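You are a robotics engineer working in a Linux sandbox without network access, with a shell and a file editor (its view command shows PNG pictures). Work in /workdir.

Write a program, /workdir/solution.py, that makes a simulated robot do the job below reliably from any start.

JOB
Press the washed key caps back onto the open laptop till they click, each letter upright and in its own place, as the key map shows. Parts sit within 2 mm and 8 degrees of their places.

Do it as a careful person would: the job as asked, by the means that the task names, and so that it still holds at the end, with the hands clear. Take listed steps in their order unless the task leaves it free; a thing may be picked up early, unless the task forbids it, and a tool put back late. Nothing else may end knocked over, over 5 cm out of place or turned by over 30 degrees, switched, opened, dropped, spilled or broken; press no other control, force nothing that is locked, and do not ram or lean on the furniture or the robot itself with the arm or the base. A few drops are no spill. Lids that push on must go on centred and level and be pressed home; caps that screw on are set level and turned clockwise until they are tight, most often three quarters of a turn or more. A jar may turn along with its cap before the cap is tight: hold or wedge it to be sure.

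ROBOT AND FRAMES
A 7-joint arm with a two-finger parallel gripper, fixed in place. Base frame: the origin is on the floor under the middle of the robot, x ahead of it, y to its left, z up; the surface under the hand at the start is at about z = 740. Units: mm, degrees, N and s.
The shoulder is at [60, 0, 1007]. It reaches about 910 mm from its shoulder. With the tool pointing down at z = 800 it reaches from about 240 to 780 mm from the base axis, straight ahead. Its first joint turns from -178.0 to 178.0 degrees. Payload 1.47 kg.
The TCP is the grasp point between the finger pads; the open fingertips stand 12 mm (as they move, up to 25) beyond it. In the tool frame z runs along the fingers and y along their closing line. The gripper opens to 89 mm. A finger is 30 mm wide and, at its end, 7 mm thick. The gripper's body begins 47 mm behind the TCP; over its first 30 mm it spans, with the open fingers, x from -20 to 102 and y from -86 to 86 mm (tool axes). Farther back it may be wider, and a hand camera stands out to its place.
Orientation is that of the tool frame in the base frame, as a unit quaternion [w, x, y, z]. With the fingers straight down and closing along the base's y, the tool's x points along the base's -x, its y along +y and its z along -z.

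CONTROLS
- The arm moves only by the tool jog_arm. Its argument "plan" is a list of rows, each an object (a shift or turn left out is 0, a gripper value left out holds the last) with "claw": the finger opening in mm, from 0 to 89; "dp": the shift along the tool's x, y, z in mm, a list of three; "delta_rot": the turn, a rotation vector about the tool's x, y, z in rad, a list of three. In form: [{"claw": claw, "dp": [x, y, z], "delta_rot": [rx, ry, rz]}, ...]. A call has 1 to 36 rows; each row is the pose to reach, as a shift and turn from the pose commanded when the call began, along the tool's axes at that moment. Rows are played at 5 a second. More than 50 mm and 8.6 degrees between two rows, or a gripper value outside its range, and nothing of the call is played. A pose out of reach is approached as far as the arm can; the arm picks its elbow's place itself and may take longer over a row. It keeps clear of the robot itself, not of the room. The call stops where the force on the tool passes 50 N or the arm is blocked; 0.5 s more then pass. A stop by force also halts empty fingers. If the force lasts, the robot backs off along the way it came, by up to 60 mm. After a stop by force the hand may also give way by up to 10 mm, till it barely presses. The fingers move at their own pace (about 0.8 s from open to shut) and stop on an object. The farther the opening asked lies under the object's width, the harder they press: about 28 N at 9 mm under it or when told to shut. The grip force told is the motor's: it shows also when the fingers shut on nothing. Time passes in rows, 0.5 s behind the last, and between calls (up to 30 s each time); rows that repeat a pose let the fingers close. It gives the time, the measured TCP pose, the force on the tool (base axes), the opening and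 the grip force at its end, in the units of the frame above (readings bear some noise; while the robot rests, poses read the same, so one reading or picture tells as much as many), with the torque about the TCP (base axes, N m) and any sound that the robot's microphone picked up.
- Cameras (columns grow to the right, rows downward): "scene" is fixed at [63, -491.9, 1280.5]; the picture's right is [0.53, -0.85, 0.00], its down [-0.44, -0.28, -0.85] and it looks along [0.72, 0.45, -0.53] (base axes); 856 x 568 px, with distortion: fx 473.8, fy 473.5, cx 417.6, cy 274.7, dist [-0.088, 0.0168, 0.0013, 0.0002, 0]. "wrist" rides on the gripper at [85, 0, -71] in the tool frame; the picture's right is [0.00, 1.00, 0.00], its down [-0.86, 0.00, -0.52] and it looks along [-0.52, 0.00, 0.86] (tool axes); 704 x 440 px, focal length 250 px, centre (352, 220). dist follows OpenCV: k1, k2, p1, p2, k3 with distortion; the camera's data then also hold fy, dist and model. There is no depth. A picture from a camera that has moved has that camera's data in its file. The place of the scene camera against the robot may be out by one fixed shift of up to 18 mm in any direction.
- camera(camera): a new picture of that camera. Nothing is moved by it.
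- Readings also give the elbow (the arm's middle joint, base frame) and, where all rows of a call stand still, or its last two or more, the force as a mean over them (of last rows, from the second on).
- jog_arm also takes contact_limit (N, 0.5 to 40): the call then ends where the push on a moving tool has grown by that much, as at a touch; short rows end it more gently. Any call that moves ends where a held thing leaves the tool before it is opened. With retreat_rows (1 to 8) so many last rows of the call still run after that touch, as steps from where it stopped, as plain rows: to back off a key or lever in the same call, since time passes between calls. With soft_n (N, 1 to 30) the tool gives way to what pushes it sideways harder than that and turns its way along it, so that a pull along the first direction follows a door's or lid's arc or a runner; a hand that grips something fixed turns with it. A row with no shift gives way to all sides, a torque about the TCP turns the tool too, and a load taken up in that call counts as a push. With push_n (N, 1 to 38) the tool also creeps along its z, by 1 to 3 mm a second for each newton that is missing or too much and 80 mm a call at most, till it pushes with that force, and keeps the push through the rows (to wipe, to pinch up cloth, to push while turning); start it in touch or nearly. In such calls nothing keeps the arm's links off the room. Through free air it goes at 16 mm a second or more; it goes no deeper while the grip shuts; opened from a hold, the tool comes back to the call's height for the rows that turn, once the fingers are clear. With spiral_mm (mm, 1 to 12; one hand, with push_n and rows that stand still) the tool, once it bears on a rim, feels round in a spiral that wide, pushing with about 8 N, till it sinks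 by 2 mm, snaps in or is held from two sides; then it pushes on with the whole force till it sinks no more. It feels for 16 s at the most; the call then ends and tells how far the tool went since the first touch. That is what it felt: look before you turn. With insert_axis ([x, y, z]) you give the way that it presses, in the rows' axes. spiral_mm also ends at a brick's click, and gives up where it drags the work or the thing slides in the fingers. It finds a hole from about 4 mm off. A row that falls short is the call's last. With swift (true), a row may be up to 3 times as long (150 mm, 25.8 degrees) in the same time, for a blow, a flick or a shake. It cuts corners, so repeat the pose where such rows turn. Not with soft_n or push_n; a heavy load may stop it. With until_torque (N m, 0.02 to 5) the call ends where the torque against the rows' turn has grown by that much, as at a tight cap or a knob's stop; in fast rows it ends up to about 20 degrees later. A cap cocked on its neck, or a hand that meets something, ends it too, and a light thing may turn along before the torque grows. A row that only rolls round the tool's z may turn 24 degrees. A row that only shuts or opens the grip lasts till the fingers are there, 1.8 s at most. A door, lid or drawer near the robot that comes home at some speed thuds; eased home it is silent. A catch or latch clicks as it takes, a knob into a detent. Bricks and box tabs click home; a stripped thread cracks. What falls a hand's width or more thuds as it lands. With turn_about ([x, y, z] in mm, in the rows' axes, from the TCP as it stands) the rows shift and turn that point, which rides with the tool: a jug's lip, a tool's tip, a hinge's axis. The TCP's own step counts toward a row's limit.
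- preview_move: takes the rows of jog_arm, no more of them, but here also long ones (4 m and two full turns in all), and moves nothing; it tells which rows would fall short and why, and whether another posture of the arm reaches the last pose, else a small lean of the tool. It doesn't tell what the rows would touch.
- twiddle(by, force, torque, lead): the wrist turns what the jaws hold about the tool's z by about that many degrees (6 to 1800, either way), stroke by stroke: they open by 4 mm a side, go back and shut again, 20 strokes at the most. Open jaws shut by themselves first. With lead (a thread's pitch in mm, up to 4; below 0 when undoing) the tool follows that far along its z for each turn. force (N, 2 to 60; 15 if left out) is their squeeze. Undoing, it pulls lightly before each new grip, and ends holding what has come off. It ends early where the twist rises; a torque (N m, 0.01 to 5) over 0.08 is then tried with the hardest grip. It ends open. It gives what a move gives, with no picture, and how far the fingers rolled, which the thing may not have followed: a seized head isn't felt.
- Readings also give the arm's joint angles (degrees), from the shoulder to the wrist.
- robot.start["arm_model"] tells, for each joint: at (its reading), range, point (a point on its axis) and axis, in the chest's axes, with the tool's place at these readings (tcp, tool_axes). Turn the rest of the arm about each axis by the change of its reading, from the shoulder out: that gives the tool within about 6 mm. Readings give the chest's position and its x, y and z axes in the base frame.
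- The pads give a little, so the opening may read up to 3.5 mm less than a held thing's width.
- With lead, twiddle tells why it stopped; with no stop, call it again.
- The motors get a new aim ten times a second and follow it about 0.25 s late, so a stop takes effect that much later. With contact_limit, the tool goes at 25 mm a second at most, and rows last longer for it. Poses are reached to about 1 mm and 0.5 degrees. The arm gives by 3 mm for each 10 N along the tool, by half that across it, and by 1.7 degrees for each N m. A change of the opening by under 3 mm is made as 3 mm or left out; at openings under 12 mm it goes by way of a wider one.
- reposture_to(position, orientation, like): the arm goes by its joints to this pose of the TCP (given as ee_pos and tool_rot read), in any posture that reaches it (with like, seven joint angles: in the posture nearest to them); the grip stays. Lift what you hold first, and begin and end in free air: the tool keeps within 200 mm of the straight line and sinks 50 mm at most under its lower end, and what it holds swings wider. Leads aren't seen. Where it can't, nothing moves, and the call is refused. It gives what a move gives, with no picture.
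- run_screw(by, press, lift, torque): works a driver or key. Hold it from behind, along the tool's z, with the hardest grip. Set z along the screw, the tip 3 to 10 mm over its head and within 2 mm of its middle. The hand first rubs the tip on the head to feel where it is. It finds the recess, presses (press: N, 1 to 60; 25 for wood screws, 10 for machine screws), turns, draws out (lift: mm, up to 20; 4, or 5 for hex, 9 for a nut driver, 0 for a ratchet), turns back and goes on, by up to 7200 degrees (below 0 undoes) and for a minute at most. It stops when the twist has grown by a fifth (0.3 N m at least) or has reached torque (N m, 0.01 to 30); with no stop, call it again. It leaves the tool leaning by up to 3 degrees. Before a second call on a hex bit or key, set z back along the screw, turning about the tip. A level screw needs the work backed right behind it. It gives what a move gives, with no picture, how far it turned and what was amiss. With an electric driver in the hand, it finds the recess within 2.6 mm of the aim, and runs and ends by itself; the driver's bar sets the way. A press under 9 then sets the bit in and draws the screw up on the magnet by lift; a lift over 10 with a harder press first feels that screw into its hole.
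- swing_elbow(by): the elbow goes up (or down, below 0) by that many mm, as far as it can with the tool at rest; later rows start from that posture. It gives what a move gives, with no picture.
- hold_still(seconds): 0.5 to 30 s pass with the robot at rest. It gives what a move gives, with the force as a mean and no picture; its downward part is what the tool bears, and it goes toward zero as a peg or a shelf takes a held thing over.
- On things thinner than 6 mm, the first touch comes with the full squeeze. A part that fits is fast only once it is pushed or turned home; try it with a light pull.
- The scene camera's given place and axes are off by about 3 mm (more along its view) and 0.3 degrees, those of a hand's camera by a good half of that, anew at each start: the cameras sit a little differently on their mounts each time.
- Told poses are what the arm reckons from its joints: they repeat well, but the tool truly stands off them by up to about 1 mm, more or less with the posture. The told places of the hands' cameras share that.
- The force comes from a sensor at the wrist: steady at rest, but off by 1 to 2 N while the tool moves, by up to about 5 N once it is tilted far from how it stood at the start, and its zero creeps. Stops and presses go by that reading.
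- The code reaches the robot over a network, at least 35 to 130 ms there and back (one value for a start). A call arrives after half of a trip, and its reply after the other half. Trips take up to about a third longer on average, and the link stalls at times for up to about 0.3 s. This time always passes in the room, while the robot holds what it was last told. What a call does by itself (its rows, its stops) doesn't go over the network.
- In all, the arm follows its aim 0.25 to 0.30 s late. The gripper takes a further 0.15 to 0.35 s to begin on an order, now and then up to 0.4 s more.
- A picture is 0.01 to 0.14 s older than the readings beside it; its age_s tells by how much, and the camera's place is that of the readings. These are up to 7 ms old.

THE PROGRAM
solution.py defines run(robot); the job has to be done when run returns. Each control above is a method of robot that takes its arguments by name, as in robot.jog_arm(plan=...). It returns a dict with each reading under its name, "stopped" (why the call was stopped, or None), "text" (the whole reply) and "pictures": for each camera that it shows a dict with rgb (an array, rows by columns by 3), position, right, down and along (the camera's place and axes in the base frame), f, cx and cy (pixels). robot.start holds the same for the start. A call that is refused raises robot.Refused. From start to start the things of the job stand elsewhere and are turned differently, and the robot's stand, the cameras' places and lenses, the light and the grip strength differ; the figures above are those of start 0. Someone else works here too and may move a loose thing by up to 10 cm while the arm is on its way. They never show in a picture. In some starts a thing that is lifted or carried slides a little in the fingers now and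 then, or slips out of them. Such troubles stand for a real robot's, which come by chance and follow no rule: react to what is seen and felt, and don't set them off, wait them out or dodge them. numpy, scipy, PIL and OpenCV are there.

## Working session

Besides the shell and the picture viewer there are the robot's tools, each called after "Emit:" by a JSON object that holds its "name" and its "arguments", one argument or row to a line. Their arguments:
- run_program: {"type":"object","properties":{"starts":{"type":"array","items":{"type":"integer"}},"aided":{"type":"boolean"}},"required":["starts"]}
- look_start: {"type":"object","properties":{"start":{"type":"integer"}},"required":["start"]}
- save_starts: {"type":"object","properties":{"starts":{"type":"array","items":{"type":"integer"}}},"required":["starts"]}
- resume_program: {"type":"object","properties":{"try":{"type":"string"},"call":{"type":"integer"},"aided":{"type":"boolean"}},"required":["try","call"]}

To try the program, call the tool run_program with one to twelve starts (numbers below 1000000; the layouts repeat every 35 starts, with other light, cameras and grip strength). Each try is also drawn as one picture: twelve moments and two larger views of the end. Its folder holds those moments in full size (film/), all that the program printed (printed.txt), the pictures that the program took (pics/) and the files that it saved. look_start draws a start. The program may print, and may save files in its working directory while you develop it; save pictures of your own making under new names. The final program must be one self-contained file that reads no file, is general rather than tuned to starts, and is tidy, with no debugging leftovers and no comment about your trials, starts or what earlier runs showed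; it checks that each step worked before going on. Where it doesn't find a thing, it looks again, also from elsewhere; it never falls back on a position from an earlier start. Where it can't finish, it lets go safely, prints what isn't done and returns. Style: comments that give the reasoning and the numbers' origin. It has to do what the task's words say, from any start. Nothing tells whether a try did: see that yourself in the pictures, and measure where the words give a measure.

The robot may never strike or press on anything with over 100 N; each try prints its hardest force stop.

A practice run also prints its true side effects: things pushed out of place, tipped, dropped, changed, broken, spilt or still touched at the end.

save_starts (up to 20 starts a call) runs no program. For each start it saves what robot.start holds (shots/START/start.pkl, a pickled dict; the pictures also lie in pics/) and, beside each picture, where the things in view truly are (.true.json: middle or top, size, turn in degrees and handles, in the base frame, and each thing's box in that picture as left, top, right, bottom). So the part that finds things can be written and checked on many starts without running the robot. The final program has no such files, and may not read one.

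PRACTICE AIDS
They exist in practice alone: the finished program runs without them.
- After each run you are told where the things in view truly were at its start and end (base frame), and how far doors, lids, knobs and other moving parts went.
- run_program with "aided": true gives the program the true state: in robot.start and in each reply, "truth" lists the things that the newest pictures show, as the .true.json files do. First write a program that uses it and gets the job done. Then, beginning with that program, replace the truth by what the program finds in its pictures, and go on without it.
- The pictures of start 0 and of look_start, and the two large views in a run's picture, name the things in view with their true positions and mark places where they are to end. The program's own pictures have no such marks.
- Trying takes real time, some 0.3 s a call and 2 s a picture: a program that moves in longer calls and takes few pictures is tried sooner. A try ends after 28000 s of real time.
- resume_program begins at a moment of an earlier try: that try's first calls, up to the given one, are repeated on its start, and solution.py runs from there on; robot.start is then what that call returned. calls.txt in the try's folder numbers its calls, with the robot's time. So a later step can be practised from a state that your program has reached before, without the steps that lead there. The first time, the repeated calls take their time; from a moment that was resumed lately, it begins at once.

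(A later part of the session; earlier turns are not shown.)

```bash
cd /workdir; sed -n 800,1160p dev/core.py
```

```text
    def marks(self, view, laptop, reach):
        """(place on the laptop, place seen) of each seat's cross, or of its cap's legend."""
        found = []
        for letter, seat in SEATS.items():
            if letter in self.bench.done:
                seat = seat + KEY_TOP * UP
                score, frame = match_letter(view, letter, laptop.moved(seat), reach)
            else:
                score, frame = match_cross(view, laptop.moved(seat), reach)
            if score > 0.78:
                found.append((seat, frame.origin))
        return found

    def fit_laptop(self, first, sightings, height_error):
        """The laptop's frame and the camera's mount that best explain the (view, marks) pairs.

        Each error is divided by what it may be: 0.15 px for a mark, 2 mm and 0.17 degrees for the
        mount, 0.2 mm for the arm's pose in each view."""
        told = self.arm.mount
        pixels = [view.project(np.array([seen for _, seen in marks])) for view, marks in sightings]

        def errors(p):
            laptop, misses = first.moved(p[:3], p[3]), []
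            for (view, marks), seen, offset in zip(sightings, pixels, p[10:].reshape(-1, 3)):
                view.remount(told + p[4:10])
                misses.append((view.project(laptop.at([seat for seat, _ in marks]) + offset) - seen).ravel() / 0.15)
            return np.concatenate(misses + [p[2:3] / height_error, p[4:7] / 2.0, p[7:10] / 0.003, p[10:] / 0.2])

        p = least_squares(errors, np.zeros(10 + 3 * len(sightings)), loss="soft_l1", x_scale="jac").x
        DBG("fit", np.round(p[:10], 3).tolist())
        for view, _ in sightings:
            view.remount(told)
        return first.moved(p[:3], p[3]), told + p[4:10]

    def guess_laptop(self, view, reach):
        """Frames that the laptop may have in this view: by its crosses, then by each fitted cap."""
        laptop = self.bench.laptop
        _, middle = match(view, view.red, [CROSSES_PICTURE], 1.0, laptop.moved(MIDDLE), reach,
                          np.arange(-30.0, 31, 1.5))
        yield middle.moved(-MIDDLE)
        for spot in glyph_spots(view, laptop.at(MIDDLE + KEY_TOP * UP), reach + 50) if self.bench.done else ():
            score, letter, frame = read_cap(view, spot)
            if score > READABLE and letter in self.bench.done:
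                yield frame._replace(yaw=wrap(frame.yaw)).moved(-SEATS[letter] - KEY_TOP * UP)

    def measure_laptop(self, reach, height_error):
        """The laptop's frame from a view of its seats, taken from another side if need be."""
        for sides in ((90, 180, 270), (90,), (270,), (180,)):
            with contextlib.suppress(NoWay):
                view = self.bench.look_at_seats(sides, 175.0)
                for laptop in self.guess_laptop(view, reach):
                    for needed in (5, 10):      # the first fit brings the farther marks within reach
                        marks = self.marks(view, laptop, 5)
                        DBG("marks", len(marks))
                        if len(marks) < needed:
                            break
                        laptop, _ = self.fit_laptop(laptop, [(view, marks)], height_error)
                    else:
                        return laptop
        raise Trouble("the seats are not to be seen")

    def feel_height(self):
        """Pictures give heights to a millimetre or two, too rough for a 6 mm cap; a touch does better."""
        arm, bench = self.arm, self.bench
        spot = bench.laptop.at(PALM_SPOTS[0])
        bench.go_to_any([(0, pose_for(low_edge_for(0.0), spot + 10 * UP, bench.laptop.yaw + side, 0.0))
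                         for side in (90, 180, 270)], CAP, linger=3)
        if not arm.sink(20, touch=2.0, step=0.7):
            raise Trouble("the palm rest is not where the pictures put it")
        arm.move(arm.pose.shifted(-1.0 * UP), linger=1)     # the hand gives way after a stop
        DBG("touch error", arm.measured.low_edge[2] - spot[2], arm.reading["wrist_force"])
        bench.laptop = bench.laptop.moved((arm.measured.low_edge[2] - spot[2]) * UP)
        arm.rise(25, step=12.0)

    def calibrate_camera(self):
        """Views from opposite sides tell an error of the mount from one of the laptop's place."""
        arm, bench, sightings = self.arm, self.bench, []
        for side in (270, 180, 90) if arm.posture(arm.pose)[2] < 0 else (90, 180, 270):
            with contextlib.suppress(NoWay):
                view = bench.look_at_seats([side], 135.0)
                marks = self.marks(view, bench.laptop, 6)
                if len(marks) >= 8:
                    sightings.append((view, marks))
        DBG("seen", [len(m) for _, m in sightings])
        if len(sightings) < 2:
            raise Trouble("too few seats were seen to measure the keyboard")
        bench.laptop, arm.mount = self.fit_laptop(bench.laptop, sightings, 0.1)
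        DBG(bench.laptop)

    def find_laptop(self):
        arm, bench = self.arm, self.bench
        for view in self.overviews():
            ahead = Frame(np.r_[view.tcp[:2], TABLE - MAT], arm.bearing(view.tcp)).moved([150, 0, 0])
            score, middle = match(view, view.grey, [KEYBOARD_PICTURE], COARSE, ahead, 650, np.arange(-90.0, 90, 4))
            DBG("keyboard", score, middle)
            if score < 0.45:
                continue
            # The pattern is nearly the same both ways round; the laptop faces the robot.
            away = arm.bearing(middle.origin)
            bench.laptop = Frame(middle.origin, away + wrap(2 * (middle.yaw - away)) / 2).moved(-MIDDLE)
            try:
                bench.laptop = self.measure_laptop(30, 20.0)
                self.feel_height()
                self.calibrate_camera()
                return
            except Trouble as trouble:
                print(f"Looking again for the laptop: {trouble}.")
        raise Trouble("the laptop's bare seats were not found")

    def follow_laptop(self):
        """Take up the laptop's new place if someone has moved it."""
        now = self.measure_laptop(120, 0.1)
        DBG("follow", self.bench.laptop.local(now.origin).round(2), round(now.yaw - self.bench.laptop.yaw, 2))
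        if max(level_distance(now.at(s), self.bench.laptop.at(s)) for s in SEATS.values()) > 1.5:
            self.bench.laptop = now

    def laptop_in(self, view):
        """The laptop's frame as this view has it, which cancels the arm's error in this posture."""
        laptop = self.bench.laptop
        shifts = [seen - laptop.at(seat) for seat, seen in self.marks(view, laptop, 3)]
        DBG("shift", len(shifts), np.median(shifts, 0).round(2) if shifts else None)
        if len(shifts) < 2:
            raise Trouble("the keyboard is not where it was")
        return Frame(laptop.origin + np.median(shifts, 0), laptop.yaw)

    def shows_on_seat(self, view, letters, height):
        """Those of the letters that the view shows upright on their seats, within 2 mm and 8 degrees."""
        laptop, seated = self.laptop_in(view), []
        for letter in letters:
            seat = laptop.moved(SEATS[letter] + height * UP)
            score, cap = match_letter(view, letter, seat, 4, np.arange(-12.0, 13, 4))
            DBG("seated", letter, round(score, 3), seat.local(cap.origin).round(2), round(cap.yaw - seat.yaw, 1))
            if score > 0.75 and level_distance(cap.origin, seat.origin) < 1.9 and abs(cap.yaw - seat.yaw) < 8:
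                seated.append(letter)
        return seated

    # ---- the board

    def find_board(self):
        """Look where it was last, then round the laptop, till a view holds all its corners."""
        bench, laptop = self.bench, self.bench.laptop
        corners = [(x * HALF_BOARD[0], y * HALF_BOARD[1], 0) for x in (-1, 1) for y in (-1, 1)]
        places = [laptop.moved([x, y, PEG_TOP]) for x, y in BOARD_STATIONS]
        for place in [bench.board] + places if bench.board else places:
            with contextlib.suppress(NoWay):
                for _ in range(3):
                    view = bench.look_down_on(place.origin, [place.yaw + 90, place.yaw + 270], 240.0)
                    plate = Frame(place.origin - PEG_HEIGHT * UP, laptop.yaw)
                    score, plate = match(view, view.white, [BOARD_PICTURES[COARSE]], COARSE, plate, 130,
                                         np.arange(-90.0, 90, 4))
                    if score < 0.55:
                        break
                    score, plate = match(view, view.white, [BOARD_PICTURES[1.0]], 1.0, plate, 8, np.arange(-4.0, 5))
                    is_whole = view.sees(plate.at(corners)).all() and level_distance(plate.origin, place.origin) < 120
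                    place = plate.moved(PEG_HEIGHT * UP)
                    DBG("board", round(score, 2), place.origin.round(1), round(place.yaw, 1), view.sees(plate.at(corners)))
                    if score > 0.82 and is_whole:
                        bench.board = place
                        return
        raise Trouble("the drying board was not found")

    # ---- the caps

    def may_be_cap(self, top):
        """Whether a loose cap's top can be there: on something near, and not one of the keys."""
        bench = self.bench
        blocks = bench.blocks()
        x, y, z = bench.laptop.local(top)
        if x > HINGE and -260 < y < 56:
            return False
        if bench.laptop_block(KEYS_BLOCK).covers(top, 2) and z < KEY_TOP + 3:
            return z > -1 and any(level_distance(top, bench.seat(k).origin) < 8 for k in bench.missing)
        return (any(block.covers(top, 120) for block in blocks[1:])
                and height_under(top, blocks, -1) - 1 < top[2] < height_under(top, blocks, CAP) + CAP - 2)

    def read_caps(self, first, second, centre):
        """The caps whose legends first shows, their heights measured with second."""
        bench = self.bench
        for spot in glyph_spots(first, centre, 125):
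            score, letter, frame = read_cap(first, spot)
            if letter in bench.done or not is_legend(first, score, frame):
                continue
            again, other = max((match_letter(second, letter, Frame(first.along_ray(frame.origin, z), frame.yaw), 2)
                                for z in bench.level(np.arange(MAT + 2, 14, 4))), key=lambda fit: fit[0])
            top, miss = triangulate([first, second], [frame.origin, other.origin])
            DBG("  read", letter, round(score, 3), round(again, 3), round(miss, 2), bench.laptop.local(top).round(1), self.may_be_cap(top))
            if again > READABLE - 0.05 and miss < 1.0 and self.may_be_cap(top):
                # Where the cap's height is known, that is better than the two views' measure.
                if bench.is_on_peg(top):
                    top = first.along_ray(frame.origin, bench.level(PEG_TOP + CAP_OVER_PEG))
                elif bench.is_on_palm_rest(top) and top[2] < bench.level(DECK + CAP_HEIGHT + 4):
                    top = first.along_ray(frame.origin, bench.level(DECK + CAP_HEIGHT))
                yield Cap(letter, score, Frame(top, frame.yaw))

    def is_known(self, view, points):
        """Where the view shows something dark that is no stray: the laptop's sides or keys, a cap
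        that has been read, or the shaded sides of a peg that bears such a cap or none."""
        def is_bare(peg):
            return view.flatten(view.grey, peg.top, 4, 1.0).min() > 0.6 * view.brightest

        bench = self.bench
        deck, read = bench.laptop_block(DECK_BLOCK), [cap for cap in bench.caps if cap.letter]
        pegs = [peg for peg in bench.pegs() if is_bare(peg) or any(peg.covers(cap.middle) for cap in read)]
        return np.any([view.shows(deck, DECK - MAT, 1, points) & ~view.shows(deck, 0, -2, points),
                       view.shows(bench.laptop_block(KEYS_BLOCK), KEY_TOP - DECK, 2.5, points),
                       *(view.shows(cap.block, CAP_HEIGHT, 1.5, points) for cap in read),
                       *(view.shows(peg, PEG_HEIGHT, 0.5, points) for peg in pegs)], axis=0)

    def blank_caps(self, views, centre):
        """The caps that show no legend: face down, on edge or steeply tilted.

        Outlines give only a rough height, so each is taken to lie flat on what is under it."""
        outlines = [dark_outlines(view, centre, 125, functools.partial(self.is_known, view)) for view in views]
        for pair in itertools.product(*outlines):
            middle, miss = triangulate(views, [frame.origin for frame, _, _ in pair])
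            ground = height_under(middle, self.bench.blocks(), -1)
            # Out of the gloss a cap has under 40 % of white's brightness, a peg's shaded side more.
            if miss > 1.5 or not -8 < middle[2] - ground < CAP or min(tone for _, _, tone in pair) > 0.4:
                continue
            for view, (frame, size, _) in zip(views, pair):
                top = view.along_ray(frame.origin, ground + CAP_HEIGHT / 2) + CAP_HEIGHT / 2 * UP
                nearness = (view.position[2] - ground - CAP_HEIGHT) / (view.position[2] - centre[2])
                # The score lies under any legend's; the view most nearly from above wins.
                score = 0.5 - level_distance(view.position, top) / 1000
                DBG("  blank", self.bench.laptop.local(top).round(1), (size * nearness).round(1), round(frame.yaw), round(miss, 2), round(middle[2] - ground, 1), round(_, 2), round(score, 2))
                if self.may_be_cap(top):
                    yield Cap("", score, Frame(top, frame.yaw), tuple(size * nearness))

    def keys_picture(self, view):
        """The log of the brightness round the seats, in which a change of exposure is an offset."""
        frame = self.laptop_in(view).moved(MIDDLE + KEY_TOP * UP)
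        return np.log(np.maximum(view.flatten(view.grey, frame, 90, 2.0), 0) + 20)

    def remember_keys(self, view):
        """Keep the view that has just been taken, unless it has a stray on the keys."""
        bench, pose = self.bench, self.arm.pose
        if not any(bench.is_on_keys(cap.middle) for cap in bench.caps):
            pose = Pose(bench.laptop.local(pose.tcp), pose.yaw - bench.laptop.yaw, pose.lean)
            self.keys_before = pose, set(bench.done), self.keys_picture(view)
            DBG("remember", self.arm.n)

    def survey_keys(self):
        """A cap without a legend is dark on the dark keys. It shows as a change against the
        picture that was taken from the same place after the last press."""
        bench, laptop = self.bench, self.bench.laptop
        pose, done, before = self.keys_before
        bench.go_to_any([(0, Pose(laptop.at(pose.tcp), laptop.yaw + pose.yaw, pose.lean))], WIDE)
        view = self.arm.look()
        points = plane_points(laptop.moved(MIDDLE + KEY_TOP * UP), 90, 2.0)
        known = [cap.block for cap in bench.caps if cap.letter]
        known += [Block(bench.seat(letter, KEY_TOP), (CAP / 2, CAP / 2)) for letter in bench.done - done]
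        changed = changes(before, self.keys_picture(view)) & view.sees(points)
        changed &= bench.laptop_block(KEYS_BLOCK).covers(points, CAP / 2)
        for block in known:
            changed &= ~view.shows(block, CAP_HEIGHT, 4, points)
        area = cv2.boxFilter(changed.astype(np.float32), -1, (41, 41), normalize=False) / 4      # mm2
        peak = points[np.unravel_index(area.argmax(), area.shape)]
        DBG("KEYS", round(float(area.max())), laptop.local(peak).round())
        if area.max() > 70:     # a cap changes 130 mm2 and more, the arm's shadows under 50
            patch = points[changed & (np.linalg.norm(points - peak, axis=-1) < 17)]
            middle, size, yaw = cv2.minAreaRect(patch[:, :2].astype(np.float32))
            top = view.along_ray(np.r_[middle, peak[2]], peak[2] + CAP_HEIGHT / 2) + CAP_HEIGHT / 2 * UP
            DBG("  on keys", laptop.local(top).round(1), np.round(size, 1), round(yaw))
            self.enter(Cap("", 0.3, Frame(top, yaw), tuple(np.maximum(size, CAP + 4))))

    def enter(self, cap):
        """Keep the best sighting of each letter and of each place."""
        def is_same(other):
            return (cap.letter and other.letter == cap.letter) or level_distance(other.middle, cap.middle) < 8

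        if all(cap.score > other.score for other in self.bench.caps if is_same(other)):
            self.bench.caps = [other for other in self.bench.caps if not is_same(other)] + [cap]

    def has_read_all(self):
        return sum(bool(cap.letter) for cap in self.bench.caps) >= len(self.bench.missing)

    def survey(self, *stations):
        """Enter the caps round some frames, each from two views 55 mm apart in one posture."""
        arm, bench, sightings = self.arm, self.bench, []
        for station in stations:
            with contextlib.suppress(NoWay):
                one = bench.look_down_on(station.origin, [station.yaw + 90, station.yaw + 270], 160.0)
                arm.move(arm.pose.shifted(-55 * turn(bench.laptop.yaw)[:, 0]))      # away from the screen
                sightings.append(((one, arm.look()), station.origin))
        self.take_in(sightings)

    def take_in(self, sightings):
        """All legends are read first, or a cap seen from afar would pass for one without."""
        for (one, two), centre in sightings:
            for cap in [*self.read_caps(one, two, centre), *self.read_caps(two, one, centre)]:
                self.enter(cap)
        if self.has_read_all():
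            self.bench.caps = [cap for cap in self.bench.caps if cap.letter]
            return
        for views, centre in sightings:
            for cap in list(self.blank_caps(views, centre)):
                self.enter(cap)

    def search(self, lead=None):
        """List the caps afresh: at lead and on the board, then on the keys and farther afield
        till none lacks."""
        bench = self.bench
        bench.caps = []
        self.find_board()
        likely = [] if lead is None else [Frame(np.r_[lead[:2], bench.level(PEG_TOP)], bench.laptop.yaw)]
        self.survey(*likely, *(bench.board.moved([x, 0, 0]) for x in (-50, 50)))
        if self.keys_before and not self.has_read_all():
            with contextlib.suppress(NoWay):
                self.survey_keys()
        farther = [bench.laptop.moved([x, y, PEG_TOP]) for x, y in CAP_STATIONS]
        farther += [bench.board.moved([x, y, 0]) for x, y in ((-50, 80), (50, 80), (-150, 0), (150, 0))]
        for station in farther:
            # A dark patch at which the hand has failed before may be no cap at all.
            if sum(bool(cap.letter) or not bench.failures(cap) for cap in bench.caps) < len(bench.missing):
                self.survey(station)
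        DBG("CAPS", [(c.letter, round(c.score, 2), c.top.origin.round().tolist()) for c in bench.caps if not (c.letter and bench.is_on_peg(c.top.origin))], len(bench.caps), len(bench.missing))

    def look_closer(self, cap):
        """The cap as it shows from straight above."""
        bench = self.bench
        self.survey(Frame(np.r_[cap.middle[:2], bench.level(PEG_TOP)], bench.laptop.yaw))
        near = [other for other in bench.caps if level_distance(other.middle, cap.middle) < 12]
        if not near:
            raise Trouble("no cap is there after all")
        cap = min(near, key=lambda other: level_distance(other.middle, cap.middle))
        bench.caps = [other for other in bench.caps if other is not cap]
        return cap


# ---------------------------------------------------------------------------------------- job

class Grasp(NamedTuple):
    """Poses with a cap between the fingers on its peg and over its seat, and where its top is
    in the tool frame."""
    pick: Pose
    place: Pose
    hold: np.ndarray


class Job:
    def __init__(self, robot):
        self.arm = Arm(robot)
        self.bench = Bench(self.arm)
        self.finder = Finder(self.bench)
        self.dice = np.random.default_rng(0)

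    # ---- taking and leaving

    def close_on(self, goal, height):
        """Lower the open fingers from height to goal, shut them and lift the cap a little.

        Tells the pose in which they shut."""
        arm = self.arm
        arm.aim(goal.with_edge_at(height), tolerance=0.8)
        if arm.sink(arm.measured.tcp[2] - goal.tcp[2], touch=4.0, step=2.0):
            DBG("met", arm.measured.tcp[2] - goal.tcp[2])
            if arm.measured.tcp[2] > goal.tcp[2] + 2.0:
                raise Trouble("the fingers met something beside the cap")
            arm.move(arm.pose.shifted(0.7 * UP), linger=1)
        arm.grip(PINCH)
```

```bash
cd /workdir; sed -n 1160,1510p dev/core.py
```

```text
        arm.grip(PINCH)
        shut = arm.measured
        DBG("grip", arm.width, arm.reading["gripper_force"], (shut.tcp - goal.tcp).round(1), arm.reading["wrist_force"])
        arm.rise(8, step=3.0)
        if not self.holds_cap():
            raise Trouble("the fingers did not get the cap")
        return shut

    def holds_cap(self):
        """Something between the pads, as wide as a cap or its diagonal."""
        return PINCH + 1.5 < self.arm.width < 24 and self.arm.reading["gripper_force"] > 5

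    def set_down(self, most):
        """Lower the held cap till it or a finger touches, and leave it there."""
        arm = self.arm
        touched = arm.sink(most, touch=2.0)
        DBG("set down", touched, self.bench.laptop.local(arm.measured.low_edge).round(1))
        arm.grip(max(OPEN, arm.width + 5))
        arm.rise(12, step=4.0)
        if not touched:
            raise Trouble("nothing was under the cap")

    def let_go(self):
        """After a trouble: leave whatever is held on what lies under it, and get the hand clear."""
        with contextlib.suppress(Trouble):
            if self.holds_cap():
                self.set_down(self.arm.pose.low_edge[2] - self.bench.level(MAT - 3))
            elif self.arm.width > PINCH + 1.5 and self.arm.reading["gripper_force"] > 5:
                self.arm.grip(min(WIDE, self.arm.width + 5))
        with contextlib.suppress(Trouble):
            self.arm.rise(max(0.0, self.bench.level(TRAVEL) - self.arm.pose.low_edge[2]), step=15.0)

    # ---- from the peg to the seat

    def carry_route(self, begin, top, place):
        """The way of a cap whose top is at top, with the hand at begin.

        It leaves the board along a lane between the pegs, where a cap that slips lands flat on
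        the plate, and is turned upright before it comes to its row's bare seats."""
        bench = self.bench
        stops = [begin.with_edge_at(bench.level(CARRY))]
        if bench.is_on_peg(top):
            (x, y, _), (to_x, to_y, _) = bench.board.local(top), bench.board.local(place.low_edge)
            side = np.sign(to_y)
            lane = x + ROW_GAP / 2 * np.sign(to_x - x if abs(x) < 1.5 * ROW_GAP else -x)
            # The lane's entry is given twice, or the arm would cut that corner.
            path = [(lane, y), (lane, y), (lane, side * COLUMN_GAP)] if side * y < COLUMN_GAP / 2 else []
            path.append((lane if path else x, side * (HALF_BOARD[1] + 15)))
            poses = (stops[0].shifted((bench.board.at([*point, 0]) - top) * [1, 1, 0]) for point in path)
            stops += list(itertools.takewhile(bench.can_take, poses))
        before = place.shifted(30 * turn(bench.laptop.yaw)[:, 1])
        return stops + bench.route(stops[-1], before, height=CARRY) + [place]

    def plan_grasp(self, cap):
        """The easiest of the grasps by any two sides. Leaning stretches the arm's reach; the cap
        then sits near the fingers' low edge."""
        arm, bench, ways = self.arm, self.bench, []
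        seat = bench.seat(cap.letter)
        for lean, side in itertools.product((0.0, 8.0, -8.0, 12.0, -12.0, 15.0, -15.0), (0, 90, 180, 270)):
            hold = np.array([(HALF_FINGER - CAP / 2) * np.sign(lean), 0, TIP - GRIP_DEPTH])
            pick = pose_for(hold, cap.top.origin, cap.top.yaw + side, lean)
            place = pose_for(hold, seat.origin, seat.yaw + side, lean).with_edge_at(bench.level(CARRY))
            others = [other.block for other in bench.caps] + bench.blocks()
            fingers = pick.at(finger_points(OPEN))
            crowded = (height_under(fingers, others, 1.0) > fingers[:, 2] + 1.5).any()
            for a, b in itertools.product(*(filter(bench.can_take, windings(p)) for p in (pick, place))):
                cost = 12 * abs(lean) + 1000 * crowded + 0.5 * arm.effort(arm.pose, a) + arm.effort(a, b)
                ways.append((cost + self.dice.uniform(0, 200 * bench.failures(cap)), Grasp(a, b, hold)))
        for _, grasp in sorted(ways, key=lambda way: way[0])[:20]:
            with contextlib.suppress(NoWay):
                if arm.can_follow(bench.route(arm.pose, grasp.pick)
                                  + self.carry_route(grasp.pick, cap.top.origin, grasp.place)):
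                    return grasp
        raise NoWay("no grasp reaches both the cap and its seat")

    def pick(self, cap):
        """Read the cap once more from just above, as it may have been moved, and take it."""
        arm, top = self.arm, cap.top
        arm.raise_elbow()
        grasp = self.plan_grasp(cap)
        DBG("grasp", cap.letter, round(grasp.pick.yaw), round(grasp.place.yaw), grasp.pick.lean)
        arm.move(*self.bench.route(arm.pose, grasp.pick.with_edge_at(top.origin[2] + 8), max(OPEN, arm.width)),
                 claw=OPEN)
        view = arm.look()
        fits = {letter: match_letter(view, letter, top, 5, np.arange(-8.0, 9, 4)) for letter in LETTERS}
        score, seen = fits[cap.letter]
        DBG("hover", round(score, 3), "rival", round(max(f[0] for k, f in fits.items() if k != cap.letter), 3), top.local(seen.origin).round(2), round(seen.yaw - top.yaw, 1), arm.reading["joint angles"])
        if score < max(0.65, max(fit[0] for fit in fits.values()) - 0.05) or level_distance(seen.origin, top.origin) > 4:
            raise Trouble("the cap is not where it was")
        shut = self.close_on(grasp.pick.shifted(seen.origin - top.origin), top.origin[2] + 2)
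        return grasp._replace(hold=(seen.origin - shut.tcp) @ shut.axes * [1, 0, 1])     # the fingers centre it

    def place(self, cap, grasp):
        """Carry the cap over its seat, see both in one picture, and lay it on."""
        arm, bench = self.arm, self.bench
        arm.move(*self.carry_route(arm.pose, cap.top.origin, grasp.place), step=25.0)
        view = arm.look()
        expected = Frame(arm.measured.at(grasp.hold), bench.laptop.yaw)
        score, seen = match_letter(view, cap.letter, expected, 5, np.arange(-8.0, 9, 4))
        DBG("held", round(score, 3), ((seen.origin - expected.origin) @ arm.axes).round(2), round(seen.yaw - expected.yaw, 1), arm.width, arm.reading["joint angles"])
        if score < 0.65 or not self.holds_cap():
            raise Trouble("the cap does not sit in the fingers as it did")
        # The camera looks at 45 degrees, so a slide down the fingers shows like one across them;
        # taking half of what shows is wrong by half of either.
        centre = (seen.origin + expected.origin) / 2
        goal = arm.measured.shifted((self.finder.laptop_in(view).at(SEATS[cap.letter]) - centre) * [1, 1, 0])
        floor = bench.level(KEY_TOP + 0.8)      # the fingers stay off the neighbouring keys
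        arm.aim(goal.with_edge_at(floor + 3.5))
        touched = arm.sink(arm.measured.low_edge[2] - floor, touch=3.0)
        DBG("set", touched, (arm.measured.tcp - goal.with_edge_at(floor).tcp).round(2), arm.reading["wrist_force"])
        arm.grip(LET_GO)
        arm.rise(12)

    def press(self, letter, clicks):
        """Press the cap that lies on its seat till the count of clicks passes clicks.

        The shut fingers are wider than a key; leaned, only their low edge comes down."""
        arm, bench = self.arm, self.bench
        over = bench.seat(letter, LOOSE_TOP + 11).origin
        bench.go_to_any([(0, pose_for(low_edge_for(lean), over, arm.pose.yaw + by, lean))
                         for lean in (15.0, -15.0) for by in (0, 30, -30, 60, -60, 90, -90)],
                        0.0, linger=1, height=CARRY)
        if arm.move(arm.pose.shifted(over - arm.measured.low_edge - 9 * UP), step=3.0, touch=4.0):
            raise Trouble("something lies over the seat")
        above = arm.pose
        for force in (9.0, 16.0, 26.0):     # push fits take 6 to 30 N; no more than needed
            arm.move(above.shifted(-(6 + force) * UP), step=0.9, touch=force)
            height = bench.laptop.local(arm.measured.low_edge)[2]
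            DBG("press", force, arm.clicks - clicks, bench.seat(letter).local(arm.measured.low_edge).round(2), arm.reading["wrist_force"], arm.reading.get("heard"))
            arm.move(above)
            # Shut fingertips are 0.8 mm shorter than TIP, so a cap that is home stops them lower
            # than KEY_TOP, and one that rests on something else higher than LOOSE_TOP.
            if arm.clicks > clicks or height > LOOSE_TOP:
                break
        if arm.clicks == clicks and height > KEY_TOP - 0.3:
            raise Trouble("the cap did not click")
        bench.done.add(letter)

    def fit(self, cap):
        grasp = self.pick(cap)
        clicks = self.arm.clicks
        self.place(cap, grasp)
        if not self.finder.shows_on_seat(self.arm.look(), [cap.letter], LOOSE_TOP):
            raise Trouble("the cap does not lie on its seat")
        self.press(cap.letter, clicks)

    # ---- caps that went astray

    def grips_for(self, cap, margin):
        """(cost, pose, opening) of the grips that fit between the things round a cap, margin mm off.

        The lanes between the pegs are narrower than a finger. A leaning hand gets a corner of its
        fingers into one; an upright hand can open wide and sweep the cap in between two pegs."""
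        bench = self.bench
        blocks = [block for block in bench.blocks() + [other.block for other in bench.caps]
                  if block._replace(holes=()).covers(cap.middle, 50)]
        outline = cap.top.moved(-CAP_HEIGHT * UP).at(
            [(x * cap.size[0], y * cap.size[1], 0) for x, y in itertools.product((-0.5, 0, 0.5), repeat=2)])
        flank = [(x, 0, z) for x in np.arange(-7.5, 8) for z in np.arange(-2.5, 3)]     # one to a mm2
        styles = [(lean, along, 0) for lean in (0.0, 15.0, -15.0, -30.0, -38.0, -45.0) for along in range(-12, 13, 3)]
        styles += [(0.0, along, aside) for along in (-6, 0, 6) for aside in range(-14, 15, 2) if aside]
        yaws = [cap.top.yaw + by for by in range(0, 360, 15)]
        yaws += [thing.yaw + by for thing in (bench.board, bench.laptop) for by in range(0, 360, 90)]
        for yaw in yaws:
            frame = Frame(cap.middle, yaw)
            extent = np.ptp(frame.local(outline)[:, 1])
            askew = abs(wrap(4 * (yaw - cap.top.yaw))) / 4
            if extent < PINCH + 2:
                continue
            for (lean, along, aside), slack in itertools.product(styles, (2.0, 6.0)):
                sweep = outline + np.linspace(0, 1, 5)[:, None, None] * (frame.at([0, aside, 0]) - frame.origin)
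                if aside and (height_under(sweep, blocks, -1.5) > sweep[..., 2] + 2).any():
                    continue
                opening = extent + 2 * (abs(aside) + slack)
                pose = pose_for(low_edge_for(lean), frame.at([along, aside, -4]), yaw, lean)
                fingers = pose.at(finger_points(opening))
                pose = pose.shifted(max(0.0, (height_under(fingers, blocks, margin) - fingers[:, 2]).max() + 0.7) * UP)
                x, _, z = ((frame.at(flank) - pose.tcp) @ pose.axes).T
                area = np.sum((abs(x) < HALF_FINGER) & (z < TIP))
                if area >= 8:       # a finger's corner that is 4 mm down the cap's side holds it
                    cost = (askew + 0.4 * abs(lean) + abs(aside) + 0.5 * abs(along) - 2 * slack
                            - min(area, 45) - 3 * min(area, 14))
                    yield 20 * cost, pose, opening

    def grab(self, cap):
        """Take a cap however it lies; tells where its middle is in the tool frame.

        The dice make another grip win where one has failed before."""
        bench = self.bench
        height = max(cap.top.origin[2] + 8, bench.level(KEY_TOP + 4))
        grips = [(cost + price + self.dice.uniform(0, 400 * bench.failures(cap)), pose, opening)
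                 for margin, price in ((2.0, 0), (0.8, 300)) for cost, pose, opening in self.grips_for(cap, margin)
                 if any(bench.can_take(p, opening) for p in windings(pose))]
        grips = sorted(grips, key=lambda grip: grip[0])[:60]
        if not grips:
            raise Trouble("the fingers have no room beside the cap")
        widest = max(opening for _, _, opening in grips)
        cost, goal, opening = grips[bench.go_to_any([(c, pose.with_edge_at(height)) for c, pose, _ in grips], widest)]
        goal = goal._replace(yaw=self.arm.pose.yaw)
        DBG("GRAB", round(cost / 20), "askew", round(wrap(4 * (goal.yaw - cap.top.yaw)) / 4), "lean", goal.lean, "hold", ((cap.middle - goal.tcp) @ goal.axes).round(1), "opening", round(opening), "edge", bench.laptop.local(goal.low_edge).round(1))
        self.arm.grip(opening)
        shut = self.close_on(goal, height)
        return (cap.middle - shut.tcp) @ shut.axes * [1, 0, 1]

    def bring_out(self, cap):
        """Move a cap to the palm rest, where it lies flat and free on all sides."""
        arm, bench = self.arm, self.bench
        spot = max(bench.laptop.at(PALM_SPOTS),
                   key=lambda spot: min([40] + [level_distance(spot, other.middle) for other in bench.caps]))
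        hold = self.grab(cap)
        bench.go_to_any([(0, pose_for(hold, spot, arm.pose.yaw + by, arm.pose.lean).with_edge_at(spot[2] + 14))
                         for by in range(0, 360, 30)], PINCH)
        self.set_down(18)
        return spot

    def plan_turning(self):
        """A free peg, and the yaw at which the hand can swing over it."""
        arm, bench, ways = self.arm, self.bench, []
        for peg, side in itertools.product(bench.board.at(PEGS), (0, 90, 180, 270)):
            if all(level_distance(peg, cap.middle) > 30 for cap in bench.caps):
                for pose in windings(Pose(peg, bench.board.yaw + side, 0.0)):
                    swing = [pose_for(TURN_HOLD, peg + 2 * UP, pose.yaw, lean) for lean in np.linspace(*TURN_LEANS, 9)]
                    if all(map(bench.can_take, swing)):
                        ways.append((np.mean([arm.effort(arm.pose, p) for p in swing]), peg, swing))
        for _, peg, swing in sorted(ways, key=lambda way: way[0])[:12]:
            with contextlib.suppress(NoWay):
                if arm.can_follow(bench.route(arm.pose, swing[4]) + [swing[0], swing[-1]]):
                    return peg, swing[0].yaw
        raise NoWay("no free peg is in reach to turn the cap over on")

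    def turn_over(self, cap):
        """Turn a cap that lies face down by two quarter turns, one that stands on edge by one.

        It is done on top of a peg: the fingers straddle it, so they can lean far without meeting
        the ground. The hand takes the cap leaning back, swings over and sets it down again."""
        arm = self.arm
        peg, yaw = self.plan_turning()
        middles = [CAP / 2] if min(cap.size) < 11 else [CAP_HEIGHT / 2, CAP / 2]
        DBG("TURN", peg.round(), round(yaw), middles)
        hold = self.grab(cap)
        over = pose_for(hold, peg + (middles[0] + 7) * UP, yaw, arm.pose.lean)
        arm.move(*self.bench.route(arm.pose, over))
        arm.aim(over)
        self.set_down(11)
        for middle in middles:
            back, fore = (pose_for(TURN_HOLD, peg + 24 * UP, yaw, lean) for lean in TURN_LEANS)
            arm.move(pose_for(TURN_HOLD, peg + 24 * UP, yaw, arm.pose.lean), back)
            goal = pose_for(TURN_HOLD, peg + middle * UP, yaw, back.lean)
            self.close_on(goal, goal.low_edge[2] + 8)
            arm.move(back, fore)
            arm.aim(fore.shifted(-11 * UP))
            self.set_down(16)
        return peg

    # ---- the whole job

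    def is_at_hand(self, cap):
        """On its peg, and not yet found wanting: a cap can also hang askew there."""
        return bool(cap.letter) and self.bench.is_on_peg(cap.top.origin) and not self.bench.failures(cap)

    def lies_on_own_seat(self, cap):
        bench = self.bench
        return (cap.letter and level_distance(cap.middle, bench.seat(cap.letter).origin) < 8
                and cap.top.origin[2] < bench.level(LOOSE_TOP + 2.5)
                and self.finder.shows_on_seat(bench.look_at_seats((90, 180, 270), 135.0), [cap.letter], LOOSE_TOP))

    def advance(self, cap):
        """Do the next thing that a cap needs. Tells where it was left, unless that is its seat."""
        if not self.is_at_hand(cap) and (cap.letter or not self.bench.is_on_keys(cap.middle)):
            cap = self.finder.look_closer(cap)
        on_palm_rest = self.bench.is_on_palm_rest(cap.middle)
        DBG("ADVANCE", cap.letter, round(cap.score, 2), cap.top.origin.round(1), round(cap.top.yaw), np.round(cap.size, 1))
        if self.is_at_hand(cap) or (on_palm_rest and cap.letter):
            return self.fit(cap)
        if self.lies_on_own_seat(cap):
            return self.press(cap.letter, self.arm.clicks)
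        return self.turn_over(cap) if on_palm_rest else self.bring_out(cap)

    def check(self):
        """Strike off the list any cap that no view of the keyboard shows in its place."""
        doubtful = set(self.bench.done)
        for sides in ((90, 180, 270), (90,), (270,)):
            with contextlib.suppress(NoWay):
                view = self.bench.look_at_seats(sides, 175.0)
                doubtful -= set(self.finder.shows_on_seat(view, doubtful, KEY_TOP))
                if not doubtful:
                    return self.finder.remember_keys(view)
        self.bench.done -= doubtful

    def is_blocked(self, cap):
        """Whether a stray lies where the fingers would have to lay this cap on."""
        bench = self.bench
        return bool(cap.letter) and not bench.is_on_keys(cap.middle) and any(
            level_distance(other.middle, bench.seat(cap.letter).origin) < 25 for other in bench.caps)

    def open_caps(self):
        return [cap for cap in self.bench.caps if self.bench.failures(cap) < MOST_FAILURES and not self.is_blocked(cap)]

    def urgency(self, cap):
        """Strays come first, above all one on the keys, which every cap fitted leaves less room
        to take. Elsewhere a cap that has failed waits, as its neighbours' going makes room."""
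        bench = self.bench
        on_keys = bench.is_on_keys(cap.middle)
        return (min(0, 2 * on_keys - bench.failures(cap)), on_keys, bench.is_on_palm_rest(cap.middle),
                not self.is_at_hand(cap), -LETTERS.index(cap.letter) if cap.letter else 0)

    def work(self):
        """Whenever a step fails or leaves a cap somewhere, the things are looked for afresh."""
        bench, finder = self.bench, self.finder
        finder.find_laptop()
        self.check()
        lead, empty_searches = None, 0
        for step in range(MOST_STEPS):
            cap = None
            try:
                if not bench.missing:
                    return
                if lead is not None or not self.open_caps():
                    if step:
                        finder.follow_laptop()
                    finder.search(lead)
                    empty_searches = 0 if self.open_caps() else empty_searches + 1
                if empty_searches == 2:
                    return
                if self.open_caps():
                    cap = max(self.open_caps(), key=self.urgency)
                    bench.caps = [other for other in bench.caps if other is not cap]
                    lead = self.advance(cap)
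                    if lead is None:
                        self.check()
            except Trouble as trouble:
                print(f"{'Cap ' + (cap.letter or 'without a legend') if cap else 'Looking'}: {trouble}.")
                DBG("TROUBLE", trouble)
                bench.failed_at += [cap.middle] if cap else []
                lead = self.arm.measured.low_edge
                self.let_go()


def run(robot):
    job = Job(robot)
    try:
        job.work()
    except (Trouble, robot.Refused) as trouble:
        print(f"Gave up: {trouble}.")
        if job.bench.laptop:
            job.let_go()
    missing = job.bench.missing
    print(f"Not done: {', '.join(missing)} not fitted." if missing else "All caps have clicked into their places.")
```

```bash
cd /workdir; cat runs/022_start41/log.txt; cat runs/022_start41/printed.txt; ls runs/022_start41 runs/022_start41/pics; cat dev/show.py; cat dev/off.py; cat dev/brief.sh
```

```text
keyboard 0.43638840317726135 Frame(origin=array([900.72078413, 747.62275786, 760.6       ]), yaw=np.float64(-42.374839763230874))
look 1 8
keyboard 0.39724114537239075 Frame(origin=array([  52.55184121, -160.87346229,  760.6       ]), yaw=np.float64(2.5364391876938654))
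look 2 12
keyboard 0.37634313106536865 Frame(origin=array([ -47.2730429, -497.5533141,  760.6      ]), yaw=np.float64(1.1741910382176122))
look 3 16
keyboard 0.3826344311237335 Frame(origin=array([ -47.35459606, -321.91196051,  760.6       ]), yaw=np.float64(-0.5985930965716846))
look 4 22
keyboard 0.387832373380661 Frame(origin=array([ 95.45220456, 568.07035285, 760.6       ]), yaw=np.float64(54.743281696305985))
Gave up: the laptop's bare seats were not found.
Not done: Q, A, Z, W, S, X, E, D, C, R, F, V, T, G, B not fitted.
runs/022_start41:
calls.txt
film
film.png
log.txt
pics
printed.txt
solution.py
v1.pkl
v2.pkl
v3.pkl
v4.pkl

runs/022_start41/pics:
000_scene.json
000_scene.png
000_wrist.json
000_wrist.png
005_wrist.json
005_wrist.png
010_wrist.json
010_wrist.png
014_wrist.json
014_wrist.png
019_wrist.json
019_wrist.png
import sys,pickle,cv2,numpy as np
run=sys.argv[1]; ids=sys.argv[2:]
ims=[]
for i in ids:
    p,r,m=pickle.load(open(f'runs/{run}/v{i}.pkl','rb')); im=p['rgb'][...,::-1].copy(); cv2.putText(im,str(i),(5,20),0,0.7,(0,255,255),2); ims.append(im)
if len(ims)%2 and len(ims)>1: ims.append(ims[0]*0)
out=ims[0] if len(ims)==1 else np.vstack([np.hstack(ims[i:i+2]) for i in range(0,len(ims),2)])
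if len(ims)==1: out=cv2.resize(out,None,fx=2,fy=2,interpolation=cv2.INTER_CUBIC)
cv2.imwrite('out/show.png',out)
"""offline job for a moment of a logged run"""
import sys; sys.path.insert(0,'dev')
import pickle,numpy as np,cv2,re,time,types
import core
from core import *
core.DBG=lambda *a: None
def load(run,i):
    p,r,m=pickle.load(open(f'runs/{run}/v{i}.pkl','rb')); v=View(p,r,m); v.rgb=p['rgb']; return v,r,m
def nums(l): return [float(x) for x in re.findall(r'-?\d+\.?\d*(?:e[-+]\d+)?',l.replace('float64',''))]
def setup(run,i):
    n=int(run.split('start')[1])
    start=pickle.load(open(f'shots/{n%35}/start.pkl','rb'))
    class Refused(Exception): pass
    job=Job(types.SimpleNamespace(start=start,Refused=Refused))
    for l in open(f'runs/{run}/log.txt'):
        if l.startswith('Frame'): v=nums(l); job.bench.laptop=Frame(np.array(v[:3]),v[3])
        if re.match('board (0.8[6-9]|0.9|1.0)',l): v=nums(l); job.bench.board=Frame(np.array(v[1:4]),v[4])
        if l.startswith('seated'): last=l.split()[1]
        if l.startswith('press') and nums(l)[1]>0: job.bench.done.add(last)
        if l.startswith(f'look {i} '): break
    v,r,m=load(run,i); job.arm.mount=m; job.arm.reading=r; job.arm.adopt_reading()
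    return job,r.get('truth')
#!/bin/bash
python3 - $1 ${2:-150} <<'P'
import sys,re
last=''; look=0; pend=None
for l in open(f'runs/{sys.argv[1]}/log.txt'):
    l=l.rstrip().replace('np.float64','').replace('  ',' ').replace('  ',' ')
    if l.startswith('look'): look=l.split()[1]; continue
    if re.match(r' ?(read|blank|remember|shift|fit |marks|follow|board 0\.9|keyboard|touch e|seen|Frame|grasp|set (False|True)|press 9.0 1|CAPS \[\] )',l): continue
    if re.match(r'(hover|held|seated .) (0\.[89])',l) : continue
    if re.match(r'grip 16\.[2-5]',l): continue
    if re.match(r'ADVANCE [A-Z] 0\.9\d? .* 76[01]\.\d?(e\+02)? ?\]',l) or re.match(r'ADVANCE [A-Z].*7\.60\de\+02',l): continue
    print(look,l[:int(sys.argv[2])])
P
```

```bash
cd /workdir; python3 -c "
import cv2,numpy as np
ims=[cv2.imread(f'runs/022_start41/pics/{n}_wrist.png') for n in ('000','005','010','014')]
cv2.imwrite('out/show.png',np.vstack([np.hstack(ims[:2]),np.hstack(ims[2:])]))"; grep -h keyboard runs/0[12]*/log.txt | awk '{printf "%.2f ", $2}' | head -c 2000
```

```text
0.59 0.67 0.61 0.66 0.46 0.64 0.65 0.64 0.62 0.61 0.62 0.50 0.63 0.64 0.61 0.65 0.64 0.64 0.64 0.65 0.65 0.65 0.65 0.64 0.64 0.64 0.64 0.62 0.69 0.64 0.64 0.61 0.61 0.67 0.60 0.59 0.67 0.61 0.56 0.61 0.67 0.62 0.61 0.63 0.68 0.59 0.64 0.63 0.58 0.44 0.40 0.38 0.38 0.39 0.61 0.60 0.62 0.63 0.62 0.51 0.67 0.63 0.61 0.49 0.67 
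```

View /workdir/out/show.png

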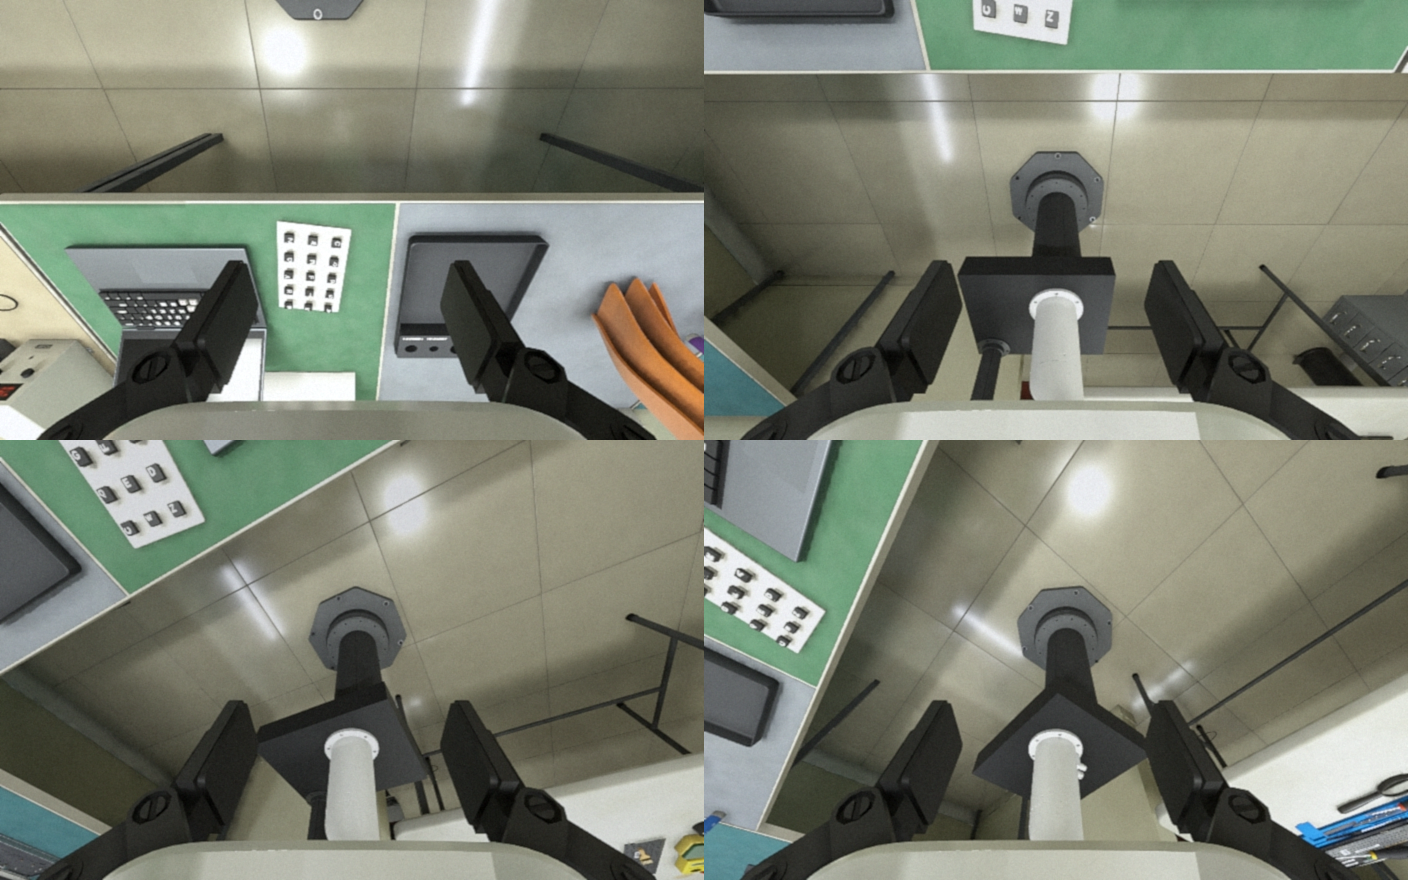

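```bash
cd /workdir; head -c 5000 runs/022_start51/log.txt; echo; echo ......; cat runs/022_start51/printed.txt | head -40
```

```text
keyboard 0.48882362246513367 Frame(origin=array([ 710.30745899, -155.61909957,  760.6       ]), yaw=np.float64(2.6083128099637527))
look 1 5
marks 12
fit [-0.197, 0.042, 2.53, 0.245, -0.009, -0.0, 0.024, 0.0, 0.0, 0.0]
marks 12
fit [0.001, 0.001, 0.022, -0.001, -0.0, -0.0, 0.0, 0.0, 0.0, 0.0]
touch error -1.3523920954254436 [-0.5, -0.2, 2.4]
look 2 17
look 3 21
look 4 26
seen [12, 12, 12]
fit [0.248, 1.242, 0.003, 0.015, -1.602, -0.124, 0.992, 0.001, -0.0, -0.0]
Frame(origin=array([731.46075586, -95.09349319, 761.80281902]), yaw=np.float64(0.1244583999114729))
look 5 29
shift 12 [-0.21 -0.05  0.  ]
shift 12 [-0.21 -0.05  0.  ]
remember 5
look 6 33
board 0.97 [685.2 100.5 758.7] 7.9 [ True  True  True  True]
look 7 37
look 8 39
look 9 44
look 10 47
  read A 0.944 0.97 0.09 [ 28.7 245.3  -2.1] True
  read T 0.904 0.946 0.15 [ -5.9 202.3  -1.7] True
  read R 0.946 0.953 0.14 [ -0.9 164.6  -1.5] True
  read S 0.948 0.945 0.09 [-10.9 240.1  -2. ] True
  read V 0.927 0.943 0.01 [-40.4 159.3  -1.5] True
  read G 0.923 0.949 0.06 [-50.6 234.7  -1.7] True
  read F 0.934 0.951 0.1 [-45.4 197.1  -1.9] True
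  read D 0.949 0.951 0.07 [-80.1 153.9  -1.5] True
  read E 0.923 0.926 0.11 [-85.3 191.5  -0.9] True
  read Q 0.92 0.929 0.04 [-90.2 229.2  -1.6] True
  read Z 0.951 0.936 0.09 [-120.   148.5   -0.9] True
  read W 0.93 0.927 0.09 [-124.9  186.2   -0.9] True
  read C 0.928 0.934 0.09 [-130.3  224.    -1.6] True
  read A 0.967 0.956 0.1 [ 28.8 245.4  -2. ] True
  read R 0.959 0.945 0.09 [ -1.4 164.6  -0.9] True
  read T 0.942 0.908 0.1 [ -5.7 202.3  -1.7] True
  read S 0.953 0.945 0.08 [-10.8 240.   -1.9] True
  read V 0.939 0.924 0.05 [-40.4 159.3  -1.4] True
  read F 0.937 0.929 0.13 [-45.4 196.9  -1.9] True
  read G 0.948 0.926 0.04 [-50.6 234.7  -1.8] True
  read D 0.953 0.942 0.08 [-80.1 153.9  -1.4] True
  read E 0.929 0.914 0.07 [-85.3 191.6  -1.4] True
  read Q 0.931 0.921 0.06 [-90.3 229.4  -1.7] True
  read Z 0.936 0.94 0.03 [-119.9  148.4   -1. ] True
  read W 0.921 0.927 0.06 [-124.9  186.1   -1.1] True
  read C 0.928 0.93 0.08 [-130.2  223.9   -1.4] True
  read B 0.954 0.938 0.2 [ 38.7 169.3  -1.6] True
  read X 0.924 0.94 0.14 [ 33.7 207.   -1.6] True
  read A 0.935 0.941 0.17 [ 28.7 244.8  -2. ] True
  read T 0.909 0.926 0.3 [ -5.8 201.7  -1.7] True
  read R 0.944 0.952 0.28 [ -0.9 164.   -1.6] True
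  read S 0.94 0.928 0.19 [-10.9 239.5  -1.8] True
  read V 0.943 0.947 0.29 [-40.5 158.8  -1. ] True
  read G 0.937 0.897 0.22 [-50.4 234.   -0.9] True
  read F 0.952 0.922 0.27 [-45.8 196.4  -1.6] True
  read D 0.953 0.93 0.2 [-80.1 153.4  -0.8] True
  read E 0.93 0.943 0.16 [-85.3 191.2  -0.8] True
  read Q 0.941 0.932 0.18 [-90.3 228.8  -1.1] True
  read Z 0.942 0.912 0.23 [-120.1  148.1   -0.8] True
  read B 0.939 0.952 0.21 [ 38.7 169.3  -1.6] True
  read X 0.927 0.929 0.22 [ 33.8 207.   -1.8] True
  read A 0.938 0.932 0.19 [ 28.7 244.8  -2.2] True
  read T 0.924 0.924 0.23 [ -5.8 201.7  -2.1] True
  read R 0.951 0.941 0.27 [ -0.8 163.9  -1.6] True
  read S 0.921 0.943 0.18 [-11.  239.5  -1.8] True
  read V 0.942 0.94 0.3 [-40.5 158.7  -1.1] True
  read G 0.907 0.934 0.18 [-50.6 234.1  -1.1] True
  read F 0.917 0.949 0.26 [-45.7 196.3  -1.7] True
  read D 0.931 0.958 0.21 [-80.3 153.5  -0.9] True
  read E 0.945 0.945 0.2 [-85.3 191.2  -0.9] True
  read Q 0.937 0.945 0.18 [-90.4 228.9  -1. ] True
  read Z 0.904 0.935 0.23 [-120.1  148.    -0.8] True
  read W 0.922 0.951 0.22 [-125.1  185.9   -1. ] True
CAPS [] 15 15
ADVANCE Q 0.94 [640.7 133.4 760.7] 9 [16. 16.]
grasp Q -81 -90 0.0
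look 11 57
hover 0.899 rival 0.689 [0.67 0.45 0.  ] -1.1 [-1.4, 37.2, 17.0, 96.2, -13.7, 48.6, -77.6]
grip 16.3 16.8 [-0.3 -0.3 -0.3] [0.0, 0.0, 0.2]
look 12 69
held 0.877 [-0.31  0.37  0.  ] -0.8 16.3 [-15.3, 53.4, 12.1, 66.1, -11.3, 61.4, -92.8]
shift 7 [0.37 0.05 0.  ]
set False [-0.35  0.65 -0.  ] [0.2, 0.0, 0.0]
look 13 76
shift 5 [0.19 0.38 0.  ]
seated Q 0.882 [0.03 0.34 0.  ] -0.5
press 9.0 1 [ 0.32 -0.46  1.15] [-0.6, 0.1, 1.2] snap
look 14 85
shift 12 [-0.3   0.17  0.  ]
seated Q 0.919 [-0.09  0.33  0.  ] -2.5
shift 12 [-0.3   0.17  0.  ]
remember 14
ADVANCE A 0.97 [758.7 150.  760.7] 7 [16. 16.]
grasp A -173 -180 -8.0
look 15 90
hover 0.842 rival 0.594 [ 0.78 -1.2   0.  ] 1.2 [13.5, 56.2, -2.1, 62.7, 1.3, 53.2, 4.3]
grip 16.3 17.1 [-0.2 -0.3  0.9] [0.0, -0.1, 0.2]
look 16 101
held 0.732 [0.35 0.46 0.05] 1.9 16.3 [-6.5, 43.2, -3.2, 85.3, 5.2, 43.6, -12.4]
shift 8 [0.45 0.27 0.  ]
set False [-0.01 -0.22 -0.15] [0.2, -0.4, 0.2]
look 17 108
shift 9 [0.44 0.14 0.  ]
seated A 0.878 [-0.1  -0.29  0.  ] -0.2
press 9.0 1 [ 0.88 -0.03  0.95] [-0.1, -0.3, 1.2] snap
look 18 117
shift 12 [-0.18  0.25  0.  ]
seated A 0.922 [-0.36 -0.08  0.  ] -2.1
seated Q 0.929 [0.04 0.21 0.  ] -1.3
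shift 12 [-0.18  0.25  0.  ]
remember 18
ADVANCE Z 0.95 [611.1  53.1 760.7] 8 [16. 16.]
grasp Z -262 -270 0.0
look 19 122
hover 0.903 rival 0.675 [-0.57 -0.05  0.  ] 0.6 [19.7, 30.2, -15.7, 107.6, 11.6, 43.8, 80.1]
grip 16.3 16.3 [ 0.1 -0.  -0.3] [0
......
Cap T: the cap does not lie on its seat.
Cap T: the cap does not lie on its seat.
Cap G: the cap does not lie on its seat.
Cap G: the cap does not lie on its seat.
Cap B: something lies over the seat.
Cap without a legend: the fingers met something beside the cap.
Cap without a legend: no cap is there after all.
Cap without a legend: no cap is there after all.
Cap without a legend: no cap is there after all.
Cap without a legend: no cap is there after all.
Cap without a legend: no cap is there after all.
Cap T: the cap does not lie on its seat.
Cap without a legend: no cap is there after all.
Cap without a legend: no cap is there after all.
Cap without a legend: no cap is there after all.
Cap B: the cap does not lie on its seat.
Cap without a legend: no cap is there after all.
Cap without a legend: no cap is there after all.
Cap without a legend: no cap is there after all.
Cap without a legend: no cap is there after all.
Cap without a legend: no cap is there after all.
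Cap without a legend: no cap is there after all.
Cap without a legend: the cap does not lie on its seat.
Cap without a legend: no cap is there after all.
Cap without a legend: no cap is there after all.
Cap T: the cap does not lie on its seat.
Cap without a legend: no cap is there after all.
Cap B: the cap does not lie on its seat.
Cap without a legend: the fingers met something beside the cap.
Cap without a legend: no cap is there after all.
Cap without a legend: no cap is there after all.
Cap without a legend: no cap is there after all.
Cap without a legend: no cap is there after all.
Cap without a legend: no cap is there after all.
Cap T: the cap does not lie on its seat.
Cap without a legend: no cap is there after all.
Cap without a legend: no cap is there after all.
Cap B: the cap does not lie on its seat.
Cap without a legend: the fingers met something beside the cap.
Cap without a legend: no cap is there after all.
```

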